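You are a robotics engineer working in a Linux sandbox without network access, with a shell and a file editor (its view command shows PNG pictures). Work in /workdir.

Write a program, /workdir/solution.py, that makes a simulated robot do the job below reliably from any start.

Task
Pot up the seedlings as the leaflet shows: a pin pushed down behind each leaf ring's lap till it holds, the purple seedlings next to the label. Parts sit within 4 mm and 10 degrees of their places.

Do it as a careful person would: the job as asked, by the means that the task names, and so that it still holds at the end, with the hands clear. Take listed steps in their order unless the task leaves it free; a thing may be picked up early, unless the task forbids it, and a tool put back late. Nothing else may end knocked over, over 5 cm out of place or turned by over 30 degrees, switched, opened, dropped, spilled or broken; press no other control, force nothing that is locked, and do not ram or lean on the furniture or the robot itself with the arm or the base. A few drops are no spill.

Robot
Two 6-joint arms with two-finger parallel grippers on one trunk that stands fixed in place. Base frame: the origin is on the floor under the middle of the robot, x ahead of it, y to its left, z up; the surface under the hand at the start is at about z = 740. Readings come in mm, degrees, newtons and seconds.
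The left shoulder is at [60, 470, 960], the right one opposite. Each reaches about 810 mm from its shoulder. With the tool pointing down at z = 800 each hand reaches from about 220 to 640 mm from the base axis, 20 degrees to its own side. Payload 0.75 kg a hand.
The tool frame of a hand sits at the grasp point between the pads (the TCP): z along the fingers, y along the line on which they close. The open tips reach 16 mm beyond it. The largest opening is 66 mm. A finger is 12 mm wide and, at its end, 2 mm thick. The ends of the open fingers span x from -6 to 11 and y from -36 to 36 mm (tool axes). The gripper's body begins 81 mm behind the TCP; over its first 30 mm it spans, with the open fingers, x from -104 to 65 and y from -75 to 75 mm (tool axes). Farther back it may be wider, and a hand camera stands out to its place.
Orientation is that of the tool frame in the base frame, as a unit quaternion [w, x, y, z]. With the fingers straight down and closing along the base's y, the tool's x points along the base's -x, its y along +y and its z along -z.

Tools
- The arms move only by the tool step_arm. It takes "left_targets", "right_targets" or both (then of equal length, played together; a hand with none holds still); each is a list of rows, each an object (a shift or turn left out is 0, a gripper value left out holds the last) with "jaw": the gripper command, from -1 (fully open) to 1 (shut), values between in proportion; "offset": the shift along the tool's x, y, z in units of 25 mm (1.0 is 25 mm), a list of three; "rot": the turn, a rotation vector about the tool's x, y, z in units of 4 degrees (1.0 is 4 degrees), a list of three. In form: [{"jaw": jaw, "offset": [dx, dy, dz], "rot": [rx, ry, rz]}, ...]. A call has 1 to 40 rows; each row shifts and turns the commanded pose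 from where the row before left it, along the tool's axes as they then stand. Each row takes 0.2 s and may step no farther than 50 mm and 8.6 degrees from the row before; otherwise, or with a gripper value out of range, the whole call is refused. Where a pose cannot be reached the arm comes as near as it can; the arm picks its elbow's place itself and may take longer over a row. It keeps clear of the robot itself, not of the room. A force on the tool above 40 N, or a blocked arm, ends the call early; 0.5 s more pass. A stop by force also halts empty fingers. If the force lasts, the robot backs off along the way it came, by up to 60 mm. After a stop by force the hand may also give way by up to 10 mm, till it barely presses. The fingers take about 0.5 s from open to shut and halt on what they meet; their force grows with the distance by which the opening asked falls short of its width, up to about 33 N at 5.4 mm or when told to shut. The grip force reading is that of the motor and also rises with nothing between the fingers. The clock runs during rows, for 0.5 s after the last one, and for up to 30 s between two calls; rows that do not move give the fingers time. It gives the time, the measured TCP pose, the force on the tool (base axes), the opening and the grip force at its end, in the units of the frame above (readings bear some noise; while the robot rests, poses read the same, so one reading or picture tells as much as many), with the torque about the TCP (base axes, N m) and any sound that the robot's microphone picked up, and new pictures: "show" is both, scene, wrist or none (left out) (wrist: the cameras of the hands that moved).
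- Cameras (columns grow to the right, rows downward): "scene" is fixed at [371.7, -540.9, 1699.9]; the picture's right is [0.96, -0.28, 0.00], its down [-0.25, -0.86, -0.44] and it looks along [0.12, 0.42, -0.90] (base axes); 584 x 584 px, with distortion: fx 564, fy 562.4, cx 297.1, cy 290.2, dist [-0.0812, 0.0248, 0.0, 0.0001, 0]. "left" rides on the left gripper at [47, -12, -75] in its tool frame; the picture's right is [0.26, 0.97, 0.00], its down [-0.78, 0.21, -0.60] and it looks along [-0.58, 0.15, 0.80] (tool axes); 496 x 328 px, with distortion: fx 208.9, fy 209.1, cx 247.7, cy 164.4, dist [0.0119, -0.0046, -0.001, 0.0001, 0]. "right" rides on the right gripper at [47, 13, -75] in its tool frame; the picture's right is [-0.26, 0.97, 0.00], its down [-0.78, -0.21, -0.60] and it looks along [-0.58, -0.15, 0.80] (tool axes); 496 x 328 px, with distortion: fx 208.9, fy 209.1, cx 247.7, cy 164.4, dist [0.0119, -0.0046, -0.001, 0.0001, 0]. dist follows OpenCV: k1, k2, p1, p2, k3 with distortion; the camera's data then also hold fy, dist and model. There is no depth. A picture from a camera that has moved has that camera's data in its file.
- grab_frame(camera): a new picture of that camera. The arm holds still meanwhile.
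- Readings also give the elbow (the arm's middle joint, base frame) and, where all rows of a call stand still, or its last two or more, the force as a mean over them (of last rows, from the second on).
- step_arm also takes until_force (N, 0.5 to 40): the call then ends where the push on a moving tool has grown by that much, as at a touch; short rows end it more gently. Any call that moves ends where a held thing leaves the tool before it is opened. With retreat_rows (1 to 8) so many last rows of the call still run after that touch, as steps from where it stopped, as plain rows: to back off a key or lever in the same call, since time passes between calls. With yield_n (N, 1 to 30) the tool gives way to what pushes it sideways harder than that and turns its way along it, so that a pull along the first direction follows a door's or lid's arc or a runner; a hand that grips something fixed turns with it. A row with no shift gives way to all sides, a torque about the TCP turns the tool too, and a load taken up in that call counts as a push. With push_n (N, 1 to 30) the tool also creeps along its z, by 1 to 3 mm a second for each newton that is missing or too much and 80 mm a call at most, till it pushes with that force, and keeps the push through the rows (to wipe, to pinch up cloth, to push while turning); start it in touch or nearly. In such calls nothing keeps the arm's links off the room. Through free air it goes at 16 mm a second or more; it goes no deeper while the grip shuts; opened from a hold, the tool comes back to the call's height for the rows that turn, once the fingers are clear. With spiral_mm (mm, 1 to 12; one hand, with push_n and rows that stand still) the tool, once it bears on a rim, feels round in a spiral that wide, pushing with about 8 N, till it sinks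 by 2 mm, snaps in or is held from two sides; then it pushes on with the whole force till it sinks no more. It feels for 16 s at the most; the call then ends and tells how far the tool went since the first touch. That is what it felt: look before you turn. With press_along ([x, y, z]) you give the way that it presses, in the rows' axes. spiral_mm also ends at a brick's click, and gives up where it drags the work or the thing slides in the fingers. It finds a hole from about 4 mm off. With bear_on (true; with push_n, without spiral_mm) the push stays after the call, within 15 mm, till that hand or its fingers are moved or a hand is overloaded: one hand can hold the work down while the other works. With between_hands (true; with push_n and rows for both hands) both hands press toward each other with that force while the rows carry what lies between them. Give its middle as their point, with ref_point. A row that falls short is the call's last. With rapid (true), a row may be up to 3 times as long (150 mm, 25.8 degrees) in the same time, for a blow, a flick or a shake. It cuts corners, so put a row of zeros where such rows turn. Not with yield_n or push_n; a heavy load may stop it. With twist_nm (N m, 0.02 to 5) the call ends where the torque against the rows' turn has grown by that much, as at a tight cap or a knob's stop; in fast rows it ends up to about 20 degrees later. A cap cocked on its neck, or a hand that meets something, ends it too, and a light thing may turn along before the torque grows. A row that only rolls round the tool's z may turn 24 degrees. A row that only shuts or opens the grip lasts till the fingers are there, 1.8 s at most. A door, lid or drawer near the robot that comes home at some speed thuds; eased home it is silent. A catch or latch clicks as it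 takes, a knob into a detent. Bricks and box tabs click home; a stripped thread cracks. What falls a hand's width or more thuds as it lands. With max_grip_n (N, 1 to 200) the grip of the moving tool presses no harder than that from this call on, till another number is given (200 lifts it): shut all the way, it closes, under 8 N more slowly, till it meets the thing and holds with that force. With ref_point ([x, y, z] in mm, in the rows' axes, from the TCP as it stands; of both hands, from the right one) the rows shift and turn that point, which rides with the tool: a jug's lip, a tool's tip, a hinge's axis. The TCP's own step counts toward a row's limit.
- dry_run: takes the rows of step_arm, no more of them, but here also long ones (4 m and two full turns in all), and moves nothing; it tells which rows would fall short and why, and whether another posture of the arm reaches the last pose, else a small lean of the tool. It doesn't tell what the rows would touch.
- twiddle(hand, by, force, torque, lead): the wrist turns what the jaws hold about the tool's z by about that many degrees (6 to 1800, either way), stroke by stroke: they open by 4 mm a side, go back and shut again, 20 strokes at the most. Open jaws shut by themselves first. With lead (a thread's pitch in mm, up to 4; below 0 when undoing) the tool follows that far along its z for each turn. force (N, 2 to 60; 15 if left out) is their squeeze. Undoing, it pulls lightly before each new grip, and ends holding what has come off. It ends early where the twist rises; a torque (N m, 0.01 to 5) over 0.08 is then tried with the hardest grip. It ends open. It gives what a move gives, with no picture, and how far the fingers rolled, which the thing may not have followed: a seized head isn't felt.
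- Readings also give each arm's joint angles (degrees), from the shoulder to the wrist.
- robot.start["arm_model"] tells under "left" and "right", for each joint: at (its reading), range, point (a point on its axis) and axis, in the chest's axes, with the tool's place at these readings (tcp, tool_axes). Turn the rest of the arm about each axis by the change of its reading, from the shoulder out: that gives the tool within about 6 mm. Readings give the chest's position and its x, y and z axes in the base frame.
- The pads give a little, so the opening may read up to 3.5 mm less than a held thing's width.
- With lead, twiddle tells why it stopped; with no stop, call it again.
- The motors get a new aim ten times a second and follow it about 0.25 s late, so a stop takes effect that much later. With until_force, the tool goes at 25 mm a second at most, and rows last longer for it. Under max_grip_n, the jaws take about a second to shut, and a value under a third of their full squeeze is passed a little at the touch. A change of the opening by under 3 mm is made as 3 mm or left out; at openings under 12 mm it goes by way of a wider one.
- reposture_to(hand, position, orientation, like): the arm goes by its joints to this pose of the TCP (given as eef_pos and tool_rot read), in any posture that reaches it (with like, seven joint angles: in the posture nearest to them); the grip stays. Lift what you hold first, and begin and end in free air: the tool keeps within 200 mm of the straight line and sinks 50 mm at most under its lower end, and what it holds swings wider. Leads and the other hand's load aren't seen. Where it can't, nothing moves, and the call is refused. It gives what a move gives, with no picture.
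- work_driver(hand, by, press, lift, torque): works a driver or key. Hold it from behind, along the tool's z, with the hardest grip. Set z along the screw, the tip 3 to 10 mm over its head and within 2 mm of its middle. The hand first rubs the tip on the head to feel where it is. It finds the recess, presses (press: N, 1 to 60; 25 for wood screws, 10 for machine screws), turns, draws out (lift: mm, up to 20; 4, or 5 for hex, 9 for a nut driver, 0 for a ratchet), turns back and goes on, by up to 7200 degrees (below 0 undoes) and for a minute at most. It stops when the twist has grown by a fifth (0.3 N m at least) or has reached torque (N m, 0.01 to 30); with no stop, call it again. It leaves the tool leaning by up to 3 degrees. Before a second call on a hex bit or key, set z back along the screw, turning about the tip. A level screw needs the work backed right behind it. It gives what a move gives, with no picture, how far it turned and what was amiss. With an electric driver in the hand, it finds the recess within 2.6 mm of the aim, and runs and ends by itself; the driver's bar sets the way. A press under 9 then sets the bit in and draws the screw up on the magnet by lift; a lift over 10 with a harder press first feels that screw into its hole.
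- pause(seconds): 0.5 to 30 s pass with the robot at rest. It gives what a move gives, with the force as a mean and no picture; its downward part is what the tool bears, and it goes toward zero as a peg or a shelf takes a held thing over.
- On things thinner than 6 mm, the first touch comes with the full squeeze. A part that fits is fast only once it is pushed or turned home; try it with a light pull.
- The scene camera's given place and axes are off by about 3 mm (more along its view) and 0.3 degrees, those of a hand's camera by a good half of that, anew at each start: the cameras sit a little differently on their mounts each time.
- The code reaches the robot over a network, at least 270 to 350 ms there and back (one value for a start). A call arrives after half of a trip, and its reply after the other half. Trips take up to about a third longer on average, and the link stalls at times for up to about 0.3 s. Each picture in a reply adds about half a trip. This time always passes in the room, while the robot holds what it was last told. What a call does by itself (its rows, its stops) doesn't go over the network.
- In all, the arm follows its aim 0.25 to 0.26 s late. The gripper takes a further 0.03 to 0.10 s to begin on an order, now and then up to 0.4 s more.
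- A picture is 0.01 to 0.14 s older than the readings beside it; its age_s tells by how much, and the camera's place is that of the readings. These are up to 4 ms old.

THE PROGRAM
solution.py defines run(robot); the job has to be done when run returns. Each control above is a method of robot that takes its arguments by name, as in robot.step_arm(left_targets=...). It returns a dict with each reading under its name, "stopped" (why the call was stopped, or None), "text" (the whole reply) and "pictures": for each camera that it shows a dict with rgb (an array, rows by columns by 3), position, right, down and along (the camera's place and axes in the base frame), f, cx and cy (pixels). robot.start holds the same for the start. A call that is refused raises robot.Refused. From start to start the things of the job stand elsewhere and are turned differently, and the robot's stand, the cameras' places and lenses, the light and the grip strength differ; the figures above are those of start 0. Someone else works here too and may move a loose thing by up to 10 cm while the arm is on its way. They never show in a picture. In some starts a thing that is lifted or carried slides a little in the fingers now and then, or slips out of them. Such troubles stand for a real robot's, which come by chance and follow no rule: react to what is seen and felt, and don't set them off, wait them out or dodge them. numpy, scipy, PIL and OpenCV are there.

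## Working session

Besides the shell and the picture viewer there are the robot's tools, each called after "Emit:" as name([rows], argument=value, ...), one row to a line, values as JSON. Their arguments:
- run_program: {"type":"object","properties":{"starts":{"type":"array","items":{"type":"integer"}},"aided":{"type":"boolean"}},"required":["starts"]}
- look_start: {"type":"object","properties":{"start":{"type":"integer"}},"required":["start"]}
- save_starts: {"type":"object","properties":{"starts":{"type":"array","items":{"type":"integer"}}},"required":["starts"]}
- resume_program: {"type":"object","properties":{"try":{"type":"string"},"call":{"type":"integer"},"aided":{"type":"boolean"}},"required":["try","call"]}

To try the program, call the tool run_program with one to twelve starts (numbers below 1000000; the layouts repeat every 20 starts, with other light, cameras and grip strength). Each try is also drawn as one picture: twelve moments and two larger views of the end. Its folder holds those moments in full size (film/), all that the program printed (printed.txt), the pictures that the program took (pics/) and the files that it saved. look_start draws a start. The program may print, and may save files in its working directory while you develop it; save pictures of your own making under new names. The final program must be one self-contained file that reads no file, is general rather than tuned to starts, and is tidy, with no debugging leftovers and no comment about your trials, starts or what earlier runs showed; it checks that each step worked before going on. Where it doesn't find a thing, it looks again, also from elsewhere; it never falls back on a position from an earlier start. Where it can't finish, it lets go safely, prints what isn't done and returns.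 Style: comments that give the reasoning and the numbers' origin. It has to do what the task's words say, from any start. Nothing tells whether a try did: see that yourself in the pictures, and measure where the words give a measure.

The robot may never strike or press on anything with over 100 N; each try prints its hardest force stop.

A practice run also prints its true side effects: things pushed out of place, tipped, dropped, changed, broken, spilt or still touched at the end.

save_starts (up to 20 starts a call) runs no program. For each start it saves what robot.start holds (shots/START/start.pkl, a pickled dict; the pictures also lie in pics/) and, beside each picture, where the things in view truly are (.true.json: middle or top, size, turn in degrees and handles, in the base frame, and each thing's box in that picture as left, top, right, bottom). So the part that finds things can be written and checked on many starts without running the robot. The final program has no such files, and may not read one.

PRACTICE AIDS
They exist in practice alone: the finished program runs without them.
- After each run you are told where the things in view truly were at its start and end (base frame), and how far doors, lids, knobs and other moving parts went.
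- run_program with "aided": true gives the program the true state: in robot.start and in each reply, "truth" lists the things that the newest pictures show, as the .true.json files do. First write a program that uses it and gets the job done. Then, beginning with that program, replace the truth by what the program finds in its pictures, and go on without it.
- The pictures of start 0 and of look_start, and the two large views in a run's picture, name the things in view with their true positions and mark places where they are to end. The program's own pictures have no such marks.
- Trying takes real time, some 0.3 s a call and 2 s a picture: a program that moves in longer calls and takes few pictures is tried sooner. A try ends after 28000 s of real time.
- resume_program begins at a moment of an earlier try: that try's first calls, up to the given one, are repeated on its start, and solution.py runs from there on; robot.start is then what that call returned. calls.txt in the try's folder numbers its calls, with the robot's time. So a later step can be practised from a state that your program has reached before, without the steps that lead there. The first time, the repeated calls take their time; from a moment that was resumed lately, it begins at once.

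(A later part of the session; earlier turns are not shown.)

```bash
cd /workdir && cat src/s5_ring.py src/s6_pin.py src/s7_plant.py
```

```text
# ---------------------------------------------------------------------------
# The parts. Each kind knows its shape, how it looks and how it is to be held:
#   HEIGHT   of its frame's origin above its foot
#   IN_HAND  where that origin is to lie in the tool frame
#   FACINGS  directions in its own frame that the hand may face, the best first
#   OPENING  of the fingers that come down on it; GRIP: the opening and force that hold it
#   CARRY    height of the TCP at which it clears all that can be in its way
#   LOOK     how far above the grip the hand takes a last picture; HOVERS: the same above its seat
#   PERIOD   the turn after which it is the same again
# ---------------------------------------------------------------------------

class Part(Body):
    colour, sure, MOST_LEAN = None, True, 30

    @property
    def foot(self):
        return self.point([0, 0, -self.HEIGHT])

    def hide(self, view):
        for hull in self.hulls():
            view.hide(hull, 3)

    def is_like(self, other):
        return (self.NAME, self.colour) == (other.NAME, other.colour)

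    def off(self, other):
        """How far it is from another pose: in mm, and in degrees of turn and of tilt."""
        return (np.linalg.norm(self.place - other.place), abs(wrap(self.yaw - other.yaw, self.PERIOD)),
                abs(self.tilt - other.tilt))

    def locate(self, view, gripped=False):
        """The part as a picture shows it near this pose, or None. It may have slid or tipped."""
        part = self.fit_held(view) if gripped else self.fit(view)
        if part:
            return part
        # Starts 8 mm and 15 degrees apart are close enough for the fit to catch.
        starts = itertools.product((0, -8, 8), (0,) if gripped else (0, -8, 8), (0, -8, 8), (0, -15, 15))
        found = (self.put(self.place + view.tool.axes @ shift, turn(tip * view.tool.axes[:, 1]) @ self.axes)
                 .fit(view, gripped=gripped, loose=True) for *shift, tip in starts)
        return max(filter(None, found), key=lambda part: part.match.hit.sum(), default=None)

    def squashed(self, points, view, share):
        """Points of the part in the base frame, when the fingers squash it by that share of its width."""
        across = view.tool.axes[:, 1]
        return self.point(points) - share * np.outer(points @ self.axes.T @ across, across)

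    @classmethod
    def distinct(cls, found):
        """Drop what was found twice or not at all."""
        parts = []
        for part in filter(None, found):
            if all(apart(part.place, other.place) > 20 for other in parts):
                parts.append(part)
        return parts


class Ring(Part):
    """Its frame lies in the middle of its rim, the lap toward -y."""

    NAME, HEIGHT, RADIUS, PERIOD = "ring", 34.0, 19.0, 360
    IN_HAND = np.array([3.5, 0.0, 0.0])  # the tips reach 15 mm down its wall, and stay above the collar
    FACINGS = (125, 110, 90, 70, 55)  # the fingers beside the lap, which the camera then sees
    OPENING, GRIP, CARRY = 58.0, (34.8, 4), 842.0  # that is about 1.5 N; squashed by 6 mm, the leaf stays bent
    LOOK, HOVERS = 45.0, (38.0, 16.0)
    POCKET = np.array([0.0, -21.0, 0.0])  # middle of the gap behind the lap, 2 mm from its edges
    WALL = 18.25  # radius of the leaf itself
    RIM = circle((0, 0, 0), WALL, 60)  # its pale cut edge
    LAP = np.array([(18.7 + 5.25 * np.cos(np.radians(90 * a / 24)) ** 2) * heading(a - 90)
                    for a in np.linspace(-17, 17, 13)])

    def hulls(self):
        return [self.point(np.r_[circle((0, 0, 0), 20, 16), circle((0, 0, -self.HEIGHT), 20, 16), self.LAP])]

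    def foot_edges(self, eye, lap_known):
        """The stretches of its foot that show from a place: through its opening, and outside, away from the lap."""
        eye, bearings = self.local(eye), np.arange(-100, 260, 6)
        outward = np.array([heading(b) for b in bearings])
        points = self.WALL * outward - self.HEIGHT * UP
        inside = np.linalg.norm(points + (eye - points) * self.HEIGHT / (self.HEIGHT + eye[2]), axis=1) < self.WALL - 2
        outside = (outward @ eye > 25) & (np.abs(wrap(bearings + 100)) > 42) & lap_known
        for shown, kind in (inside, "rise"), (outside, "fall"):
            stretches, count = ndimage.label(shown)
            yield from ((points[stretches == n], kind) for n in range(1, count + 1) if (stretches == n).sum() > 3)

    def fit(self, view, spread=(8, 8, 3, 1, 1), reaches=(8, 5, 3), lap_known=False, gripped=False, loose=False):
        """The ring as the picture shows it, or None. If its lap isn't seen, `sure` is false and the yaw is kept."""
        if loose:
            spread, reaches = (8, 8, 8, 12, 12), (10, 6, 4, 3, 2)

        def shaped(points, values):
            return self.moved(values).squashed(points, view, values[6] / (2 * self.RADIUS))

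        def rim(values):
            return [Curve(shaped(self.RIM, values), view.light, "line", 5)]

        def lap(values):
            return [Curve(shaped(self.LAP, values), view.light, "line", 4)]

        # The last value says by how much the fingers squash the ring.
        squash, doubt = (2 * self.RADIUS - 0.5 - view.width, 1.0) if gripped else (0.0, 0.01)
        fit = Fit(view, rim, np.r_[np.zeros(6), squash], [*spread, 0.01, doubt], reaches)
        if fit.share < 0.7 or fit.seen.sum() < 18:
            return None
        yaws = np.arange(-24, 25, 2) if lap_known else np.arange(-180, 180, 3)
        start = max((np.r_[fit.values[:5], yaw, fit.values[6]] for yaw in yaws), key=lambda v: strength(view, lap(v), 4))
        both = Fit(view, lambda v: rim(v) + lap(v), np.r_[np.zeros(5), start[5], squash], [*spread, 10, doubt],
                   (2, 1.5), start)
        share, seen = both.share_of(1)
        sure = seen >= 8 and share > (0.6 if abs(start[5]) < 20 else 0.75)  # less will do where it is expected
        fit = both if sure else fit
        # The rim alone hardly tells the tilt, and it is the foot that has to enter the collar.
        edges, leafy = list(self.moved(fit.values).foot_edges(view.eye, sure)), view.greenness + view.warmth / 2
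        whole = Fit(view, lambda v: rim(v) + [Curve(shaped(points, v), leafy, kind, 3) for points, kind in edges],
                    fit.values, [*spread[:3], 6, 6, 0.01, doubt], (9, 6, 3, 2, 2))
        share, seen = whole.share_of(1, 1 + len(edges))
        fit = whole if share > 0.6 and seen >= 10 and whole.share > 0.7 else fit
        ring = self.moved(fit.values)
        ring.sure, ring.match = sure, fit
        return ring

    def fit_held(self, view):
        return self.fit(view, (3, 3, 2, 1.5, 1.5), lap_known=True, gripped=True)

    @classmethod
    def search(cls, view, centre, half, level=BOARD):
        """Upright rings round a place: a pale circle of the right size with darker green in it."""
        ridge = view.light - cv2.GaussianBlur(view.light, (0, 0), 1.6)
        ridge, seen, grid = view.plan(np.clip(ridge, 0, 8), centre, level + cls.HEIGHT, half, 1.0)
        leaf = view.plan(view.leaf(), centre, level + cls.HEIGHT, half, 1.0)[0]
        radius = np.hypot(*np.meshgrid(*[np.arange(-22, 23)] * 2))
        score = local_mean(ridge, seen, np.abs(radius - cls.WALL) < 1.3, 0.6) * local_mean(leaf, seen, radius < 21, 0.5)
        return cls.distinct(cls(grid[index], np.eye(3)).fit(view, (3, 3, 3, 1, 1), (4, 3, 2))
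                            for index in peaks(score, 9, 25) if score[index] > 0.25)


class Pin(Part):
    """Its frame lies at its blunt end, z up along it."""

    NAME, HEIGHT, RADIUS, PERIOD = "pin", 40.0, 1.5, 1
    IN_HAND = np.array([4.0, 0.0, 7.0])  # the pads hold its last 9 mm; 18 stay above the ring
    FACINGS = (165, 150, 135)  # the lap beside it, so the camera sees best where the pocket is narrow
    OPENING, GRIP, CARRY = 24.0, (0.0, 200), 865.0
    LOOK, HOVERS = 35.0, (54.0, 30.0)
    DEPTH = 22.0  # of its point under the ring's rim when it snaps in

    def hulls(self):
        return [self.point(np.r_[circle((0, 0, 0), 2, 6), circle((0, 0, -self.HEIGHT), 2, 6)])]

    def fit(self, view):
        """The pin in its holder, or None: a streak that is brighter or yellower than wood, and ends at the right height."""
        image = cv2.GaussianBlur(view.rgb @ np.float32([0.65, 0.35, -0.8]), (0, 0), 0.5) / view.around
        tops = view.plan(image, self.place, self.place[2], 9, 0.5)[2].reshape(-1, 3)

        def streak(below):
            points = tops - below * UP
            side = 3.2 * unit(np.cross(UP, points - view.eye))
            return view.read(image, points) - np.maximum(view.read(image, points + side), view.read(image, points - side))

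        score = np.mean([streak(d) for d in np.linspace(1, 15, 6)], 0) - np.maximum([streak(-3), streak(-6)], 0).mean(0)
        score *= view.sees(tops)
        return self.put(tops[score.argmax()], self.axes) if score.max() > 5 else None  # bare wood gives 3, a pin 9 or more

    def locate(self, view, gripped=False):
        return self.fit_held(view) if gripped else self.fit(view)

    def fit_held(self, view):
        """The pin in the hand, from the outline of its pointed end. None if it is gone.

        One picture can't tell how far it sticks out, so that is taken as it was.
        """
        held = self.within(view.tool)
        image = 0.7 * view.warmth - 0.6 * view.greenness + 0.4 * view.light  # pale orange against tray, mat and leaf

        def body(values):
            top = held.place + [0, values[2] - held.place[1], 0]
            up = unit(top - [*values[:2], held.foot[2]])
            front = unit(np.cross(held.axes[:, 1], up))
            return held.put(top, np.c_[front, np.cross(up, front), up]).carried(view.tool)

        def outline(values):
            pin, curves = body(values), []
            side = unit(np.cross(pin.axes[:, 2], pin.place - view.eye))
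            for sign, kind in (-1, "rise"), (1, "fall"):
                shaft, neck, point = (pin.foot + up * pin.axes[:, 2] + sign * radius * side
                                      for up, radius in ((20, self.RADIUS), (7, self.RADIUS), (0, 0.2)))
                curves += [Curve(line(a, b, 8), image, kind, 8, view.whole) for a, b in ((shaft, neck), (neck, point))]
            return curves

        guesses = [np.array([x, y, y]) for x in held.foot[0] + np.arange(-15, 16) for y in np.arange(-3, 3.1, 0.5)]
        fit = Fit(view, outline, max(guesses, key=lambda v: strength(view, outline(v), 6)), [3, 2, 1], (2, 1.5, 1.5))
        if fit.share < 0.7:
            return None
        pin = body(fit.values)
        pin.match = fit
        return pin


def leaf_outline(centre, half_axes, slopes):
    flat = circle((0, 0, 0), 1, 20)[:, :2] * half_axes
    return centre + np.c_[flat, flat @ slopes]


class Seedling(Part):
    """Its frame lies on top of its plug, the big leaves along y and the small one toward x."""

    NAME, HEIGHT, RADII, PERIOD = "seedling", 40.0, (13.7, 16.35), 360  # the plug tapers toward its foot
    IN_HAND = np.array([3.5, 0.0, 6.0])  # the tips reach 10 mm down the plug
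    FACINGS = (90, -90, 75, 105, -75, -105, 60, 120, -60, -120)  # the fingers pass between the big leaves
    OPENING, GRIP, CARRY = 48.0, (0.0, 6), 892.0  # the soft plug gives by 4 mm at that
    LOOK, HOVERS = 62.0, (62.0, 42.0)
    LEAVES = (leaf_outline((0, 14.8, 33.7), (8.3, 9), (0, 0.28)), leaf_outline((0, -15, 34.3), (8, 9), (0, -0.34)),
              leaf_outline((5.6, 1.8, 35.2), (3.4, 4.7), (1.5, 0.3)))

    def __init__(self, place, axes, colour, potted=False):
        super().__init__(place, axes)
        self.colour, self.potted = colour, potted
        if potted:  # a ring covers all but 6 mm of the plug, for the camera and for the fingers
            self.IN_HAND = self.IN_HAND + 5.5 * UP

    def hulls(self):
        plug = np.r_[circle((0, 0, -self.HEIGHT), self.RADII[0], 16), circle((0, 0, 0), self.RADII[1], 16)]
        return [self.point(plug), self.point(np.concatenate([*self.LEAVES, [[0, 0, 0]]]))]

    def plug_outline(self, eye):
        """The plug's outline as seen from a place, in its own frame, counterclockwise."""
        (low, high), foot, eye = self.RADII, np.array([0, 0, -self.HEIGHT]), self.local(eye)
        near = bearing(eye)
        half = np.degrees(np.arccos(min((high + (high - low) * eye[2] / self.HEIGHT) / np.hypot(*eye[:2]), 1)))
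        top = arc((0, 0, 0), high, near + 180, 175 - half, 30)
        if half < 25:
            return [top]
        bottom = arc(foot, low, near, half, 14)
        return [top, line(top[-1], bottom[0], 6), bottom, line(bottom[-1], top[0], 6)]

    def fit(self, view, spread=(8, 8, 3, 1, 1, 20), reaches=(9, 6, 4, 2.5, 2), gripped=False, loose=False):
        """The seedling as the outlines of its big leaves and its plug show it, or None."""
        spread = (8, 8, 8, 12, 12, 20) if loose else spread
        tint, plug = view.tint(self.colour), self.plug_outline(view.eye)
        plug = plug[:1] if self.potted else plug
        # The plug is darker than wood, and redder than mat, tray or ring.
        on_wood = view.read(view.wood(), self.point(np.concatenate(plug) * [1.4, 1.4, 1])).mean() > 0.4
        soil = 1.5 * view.greenness + view.light * on_wood
        bare = view.free * (cv2.dilate(tint, np.ones((5, 5))) < 10)
        front = view.whole if gripped else None  # the leaves are then in front of the fingers

        def outline(values):
            shaped = [self.moved(values).squashed(points, view, values[6] / 30) for points in (*self.LEAVES[:2], *plug)]
            return ([Curve(points, tint, "fall", 6, front) for points in shaped[:2]]
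                    + [Curve(points, soil, "rise", 6, bare) for points in shaped[2:]])

        squash, doubt = (31 - view.width, 1.5) if gripped else (0.0, 0.01)
        fit = Fit(view, outline, np.r_[np.zeros(6), squash], [*spread, doubt], reaches)
        seedling = self.moved(fit.values)
        seedling.match, (plug_share, plug_seen) = fit, fit.share_of(2, 2 + len(plug))
        leafy = all((view.read(tint, seedling.point((leaf + leaf.mean(0)) / 2)) > 10).mean() > 0.5 for leaf in self.LEAVES[:2])
        return seedling if leafy and fit.share_of(0, 2)[0] > 0.25 and plug_share * plug_seen >= 8 else None

    def fit_held(self, view):
        return self.fit(view, (3, 3, 3, 3, 3, 4), gripped=True)

    def small_leaf(self, view):
        return view.read(view.tint(self.colour), self.point((self.LEAVES[2] + self.LEAVES[2].mean(0)) / 2)).mean()

    @classmethod
    def search(cls, view, centre, half, level=BOARD):
        """Upright seedlings round a place: two leaves of one colour, 30 mm apart."""
        found, yaws = [], np.arange(0, 180, 10)
        x, y = np.meshgrid(*[np.arange(-15, 16) * 2.0] * 2, indexing="ij")
        for colour in "green", "purple":
            leafy, seen, grid = view.plan((view.tint(colour) > 12).astype(np.float32), centre, level + 74, half, 2.0)
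            scores = []
            for c, s, _ in map(heading, yaws):
                off = np.hypot(c * x + s * y, np.abs(c * y - s * x) - 15)
                scores.append(local_mean(leafy, seen, off < 7, 0.9) - local_mean(leafy, seen, (off > 11) & (off < 15), 0.5))
            for k, i, j in peaks(np.where(np.array(scores) > 0.45, scores, np.nan), 6, (37, 15, 15)):
                seedling = cls(at(grid[i, j], level + cls.HEIGHT), about_z(yaws[k]), colour).fit(view, reaches=(5, 3, 2))
                if seedling:
                    found.append(max(seedling, seedling.upright(180), key=lambda way: way.small_leaf(view)))
        return cls.distinct(found)


class Label(Part):
    """Its frame lies in the middle of its upper edge, x along the plate. Both faces are alike."""

    NAME, HEIGHT, PERIOD, MOST_LEAN = "label", 82.0, 180, 50
    IN_HAND = np.array([3.5, 0.0, -2.0])
    FACINGS = (90,)  # held by its edges, so that the hand may lean as far as the reach asks for
    OPENING, GRIP, CARRY = OPEN, (0.0, 6), 930.0
    LOOK, HOVERS = 40.0, (60.0, 30.0)
    OUTLINE = np.array([[6.7, 0, -58], [6.7, 0, -31], [27.7, 0, -31], [27.7, 0, 0], [-27.7, 0, 0], [-27.7, 0, -31],
                        [-6.7, 0, -31], [-6.7, 0, -58]])  # as far as it shows above its holder

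    def hulls(self):
        stem = [[x, 0, z] for x in (-7, 7) for z in (-31, -self.HEIGHT)]
        return [self.point([p + [0, y, 0] for p in np.array(piece) for y in (-1, 1)]) for piece in (self.OUTLINE[2:6], stem)]

    def fit(self, view, spread=(8, 8, 3, 2, 2, 15), reaches=(10, 7, 4, 2.5, 2), gripped=False, loose=False):
        spread = (8, 8, 8, 15, 15, 15) if loose else spread
        tint, eye, edges = view.tint("yellow"), self.local(view.eye), []
        for a, b in zip(self.OUTLINE, self.OUTLINE[1:]):
            # Of an edge that is turned toward the camera, the far face makes the outline.
            far = np.cross([0, 1, 0], b - a) @ (eye - a) > 0
            edges.append(line(a, b, 8) + [0, np.sign(eye[1]) * (-1.2 if far else 1.2), 0])

        def outline(values):
            return [Curve(self.moved(values).point(edge), tint, "fall" if eye[1] < 0 else "rise", 8) for edge in edges]

        fit = Fit(view, outline, np.zeros(6), spread, reaches)
        label = self.moved(fit.values)
        label.match = fit
        return label if fit.share > 0.7 and fit.hit.sum() > 24 else None

    def fit_held(self, view):
        return self.fit(view, (3, 3, 3, 6, 6, 3))

    def seen_from(self, place):
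        """The same label, with its y pointing away from a place."""
        return self.upright(180 * (self.axes[:, 1] @ (self.place - place) < 0))

    @classmethod
    def search(cls, view, centre, half, level=BOARD):
        """The upright label: a yellow patch, and the pose near it that covers it best."""
        red, green, blue = np.moveaxis(view.balanced(), 2, 0)
        yellow = (blue < 0.55 * green) & (red > green) & (green > 0.75 * red) & (view.light > 60) & (view.free > 0)
        _, patches, stats, middles = cv2.connectedComponentsWithStats(yellow.astype(np.uint8))
        found = []
        for index in 1 + np.nonzero(stats[1:, cv2.CC_STAT_AREA] > 120)[0]:
            top = at(view.on_level(middles[index], level + cls.HEIGHT - 21), level + cls.HEIGHT)

            def overlap(label):
                plate, stem = (view.silhouette(hull) for hull in label.hulls())
                return ((plate | stem) & (patches == index)).sum() / ((plate | stem) | (patches == index)).sum()

            if apart(top, centre) < half:
                found.append(max((cls(top, about_z(yaw)) for yaw in range(0, 180, 6)), key=overlap).fit(view))
        return cls.distinct(found)
```

```bash
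cd /workdir && cat src/s8_job.py
```

```text
# ---------------------------------------------------------------------------
# The job
# ---------------------------------------------------------------------------
CLEAR = 870.0  # from this height of the TCP the empty fingers clear leaves, label and card
WORK_YAW = -180.0  # the tray's label side toward the right arm, its front toward the left
PINCH = np.array([3.0, 0.0, 8.0])  # middle of the pads' lower part, in the tool frame


def view_pose(arm, target, facing, lean, height):
    """A hand pose whose camera sees the target above the fingers, where nothing hides it."""
    axes = attitude(facing, lean)
    eye_height = height + (axes @ arm.mount)[2]
    eye = at(target - heading(facing) * (eye_height - target[2]) * np.tan(np.radians(lean + 16)), eye_height)
    return arm.within_reach(eye - axes @ arm.mount, axes), axes


def look_at(arm, target, twist=0.0, lean=5.0, height=900.0):
    """Take a picture of a place; `twist` turns the hand away from the arm's own direction."""
    target = np.asarray(target, float)
    clear = max(CLEAR, arm.held.CARRY if arm.held else 0)
    return arm.travel(*view_pose(arm, target, arm.facing(target) + twist, lean, height), clear, look=True)


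def holds(arm, places, lean):
    """The ways to hold a part with that lean, in the hand's frame, that leave the arm room at all its places."""
    part = places[0]
    for facing in part.FACINGS:
        held = part.put(part.IN_HAND, attitude(facing, lean).T)
        if all(arm.slack(*place.raised(up).hand_pose(held)) > 0 for place in places for up in (0, 50)):
            yield held


def plan_grip(arm, *places):
    """The most upright of those holds."""
    held = next((held for lean in range(0, places[0].MOST_LEAN + 1, 2) for held in holds(arm, places, lean)), None)
    if held is None:
        raise Trouble(f"the {places[0].NAME} is out of the {arm.side} arm's reach")
    return held


def ring_seat(socket):
    """Where a ring belongs in the tray's frame: its lap faces the front."""
    return Ring(SOCKETS[socket] + (SEAT + Ring.HEIGHT) * UP, np.eye(3))


def seedling_seat(socket):
    return Seedling(SOCKETS[socket] + (SEAT + Seedling.HEIGHT) * UP, np.eye(3), "purple" if socket < 3 else "green", True)


def park(arm):
    arm.travel(arm.shoulder + [250, 0, 10], DOWN, 930)


class Job:
    def __init__(self, robot):
        self.left, self.right = Arm(robot, "left"), Arm(robot, "right")
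        self.tray = self.mat = None
        self.seated = {}  # what sits in the tray, by kind and socket, in the tray's frame
        self.loose = []  # parts that were seen elsewhere
        self.board = BOARD  # height of the rings' and pins' board as the left arm reads it
        self.board_pose, self.holder = None, 0  # that board, and the holder whose pin is next

    # -- getting one's bearings --

    def find_tray(self, arm, rough=False):
        """Look for the tray from high up, from one place after another."""
        middle = np.array([470.0, 40.0, PLATE]) if self.tray is None else at(self.tray, PLATE)
        for dx, dy, twist in (0, 0, 0), (0, 0, 40), (-70, 70, -40), (-70, -70, 0), (60, 70, 20), (60, -70, -20):
            view = look_at(arm, middle + [dx, dy, 0], twist, 12, 970)
            fit = search_tray(view, rough)
            if fit:
                return view, fit
        raise Trouble("the tray is not seen")

    def get_bearings(self, arm):
        """Calibrate an arm and its camera on the tray. Returns the pictures taken."""
        side = np.sign(arm.shoulder[1])
        for _ in range(3):
            view, fit = self.find_tray(arm, rough=True)
            tray = fit.values[:3]
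            # Each joint's offset shows only if the views differ in that joint.
            views = [view] + [look_at(arm, at(tray, PLATE), side * twist, lean, height) for twist, lean, height in (
                (-55, 15, 900), (-20, 30, 880), (0, 0, 870), (35, 15, 870), (75, 25, 900), (60, 0, 930))]
            boards = [look_at(arm, at(tray + [-40, side * reach, 0], PLATE), twist, 0, 960)
                      for reach, twist in ((200, 0), (330, 0))]
            calibrate_mount(arm, views + boards)
            for _ in range(2):  # the second round starts from better guesses
                sightings = []
                for view in views:
                    view.correct()
                    fit = fit_tray(view, tray, rough=True) or search_tray(view, rough=True)
                    if fit:
                        fit.values[2] = tray[2] + wrap(fit.values[2] - tray[2])
                        sightings.append((view, fit))
                        tray, misses = calibrate(arm, sightings)
            if len(sightings) >= 5 and np.sort(misses)[-2] < 6:
                self.tray = tray
                for view in views + boards:
                    view.correct()
                return views + boards
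        raise Trouble(f"the {arm.side} camera's pictures of the tray do not agree")

    def track_tray(self, view, *also):
        """Update the tray's pose from a picture, where parts may be in the way. Returns how far it has moved, or None."""
        view, parts = copy.copy(view), [*map(self.on_tray, (*self.seated.values(), *also)), *self.loose]
        for hides_rims in True, False:  # the rings hide the collars, but their rims serve as well
            unhidden, view.free = view.free, view.free.copy()
            for part in parts:
                if isinstance(part, Ring) != hides_rims:
                    part.hide(view)
        rims = [Curve(ring.point(Ring.RIM), view.light, "line", 5, unhidden)
                for ring in self.seated.values() if isinstance(ring, Ring)]
        fit = fit_tray(view, self.tray, marks=rims) or search_tray(view)
        if not fit:
            return None
        before, self.tray = self.tray, fit.values[:3]
        return float(np.linalg.norm(corners(self.tray) - corners(before), axis=1).max())

    def on_tray(self, body):
        """A body that is given in the tray's frame, in the base frame."""
        return body.carried(Body(at(self.tray, 0), about_z(self.tray[2])))

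    def in_tray(self, body):
        return body.within(Body(at(self.tray, 0), about_z(self.tray[2])))

    def over_tray(self, points, margin=0):
        return (np.abs(self.in_tray(Body(points, np.eye(3))).place)[..., :2] < TRAY_HALF + margin).all(-1)

    def see_tray(self, arm):
        """Go and look at the whole tray. Returns how far it has moved."""
        moved = self.track_tray(look_at(arm, at(self.tray, PLATE), 0, 10, 930))
        if moved is None:
            self.tray, moved = self.find_tray(arm)[1].values[:3], np.inf
        return moved

    # -- step 1: the tray --

    def work_place(self):
        """Where on the mat the left hand reaches all collars, and the right one the slot, most upright."""
        middles, outline = self.mat.places(90), corners((0, 0, WORK_YAW))
        edge = np.concatenate([np.linspace(a, b, 8) for a, b in zip(outline, np.roll(outline, 1, 0))])
        middles = middles[self.mat.room(middles[:, None] + edge).min(1) > 10]
        if not len(middles):
            raise Trouble("there is no room for the tray on the mat")
        sockets = middles[:, None] + placed(SOCKETS, (0, 0, WORK_YAW))
        left = self.left.lean_for(sockets, self.left.facing(middles.mean(0))).max(1)
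        right = self.right.lean_for(middles + placed(SLOT, (0, 0, WORK_YAW)), WORK_YAW + 270)
        # Pins want an upright hand more than the label does.
        effort = np.maximum(left, (right - 12) / 2) + 0.01 * middles[:, 0]
        return np.r_[middles[effort.argmin(), :2], WORK_YAW]

    def drag_tray(self, goals):
        """Slide the tray through some poses, a finger hooked into each of two neighbouring collars.

        A single round collar would twist in the fingers.
        """
        arm = self.left

        def hand_path(between, facing, lean, rows_each):
            poses = [self.tray]
            for goal in goals:
                change = np.r_[(goal - poses[-1])[:2], wrap(goal[2] - poses[-1][2])]
                rows = rows_each * max(np.linalg.norm(change[:2]) / 10, abs(change[2]) / 3)
                poses += list(poses[-1] + np.outer(eased(rows), change))
            turned = [attitude(pose[2] + facing, lean) for pose in poses]
            return [(at(placed(between, pose), PLATE + 3) - axes @ TIP, axes) for pose, axes in zip(poses, turned)]

        pairs = [((SOCKETS[a] + SOCKETS[b]) / 2, bearing(SOCKETS[a] - SOCKETS[b]) + side)
                 for a, b in ((1, 4), (4, 5), (1, 2), (3, 4), (0, 1), (2, 5)) for side in (90, -90)]
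        plan = next(((*pair, lean) for lean in range(0, 40, 4) for pair in pairs
                     if all(arm.slack(*pose) > 1 for pose in hand_path(*pair, lean, 0.1))), None)
        if plan is None:
            raise Trouble("the tray is out of reach")
        place, axes = hand_path(*plan, 0)[0]
        moved = self.track_tray(arm.travel(place + 55 * UP, axes, CLEAR, look=True))
        if moved is None or moved > 15:
            return
        path = hand_path(*plan, 1)
        arm.move(*path[0], step=8)
        arm.jaws(0, 20, 8)
        if abs(arm.width - 31) < 4:  # the collars' bores are 30 mm apart
            arm.follow([arm.joints_for(*pose) for pose in path[1:]], free=False)
            self.tray = goals[-1]
        arm.jaws(OPEN)

    def fetch_tray(self):
        """Bring the tray within reach. It is turned where the mat has most room."""
        goal = self.work_place()
        roomy = self.mat.places(min(self.mat.room_map.max() - 3, np.hypot(*TRAY_HALF) + 18))
        middle = roomy[np.linalg.norm(roomy[:, :2] - goal[:2], axis=1).argmin(), :2]
        for _ in range(8):
            twist = abs(wrap(goal[2] - self.tray[2]))
            if twist < 7 and apart(goal, self.tray) < 16:
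                return
            self.drag_tray([goal] if twist < 15 else [np.r_[middle, self.tray[2]], np.r_[middle, goal[2]]])
            self.see_tray(self.left)
        raise Trouble("the tray does not follow the hand")
```

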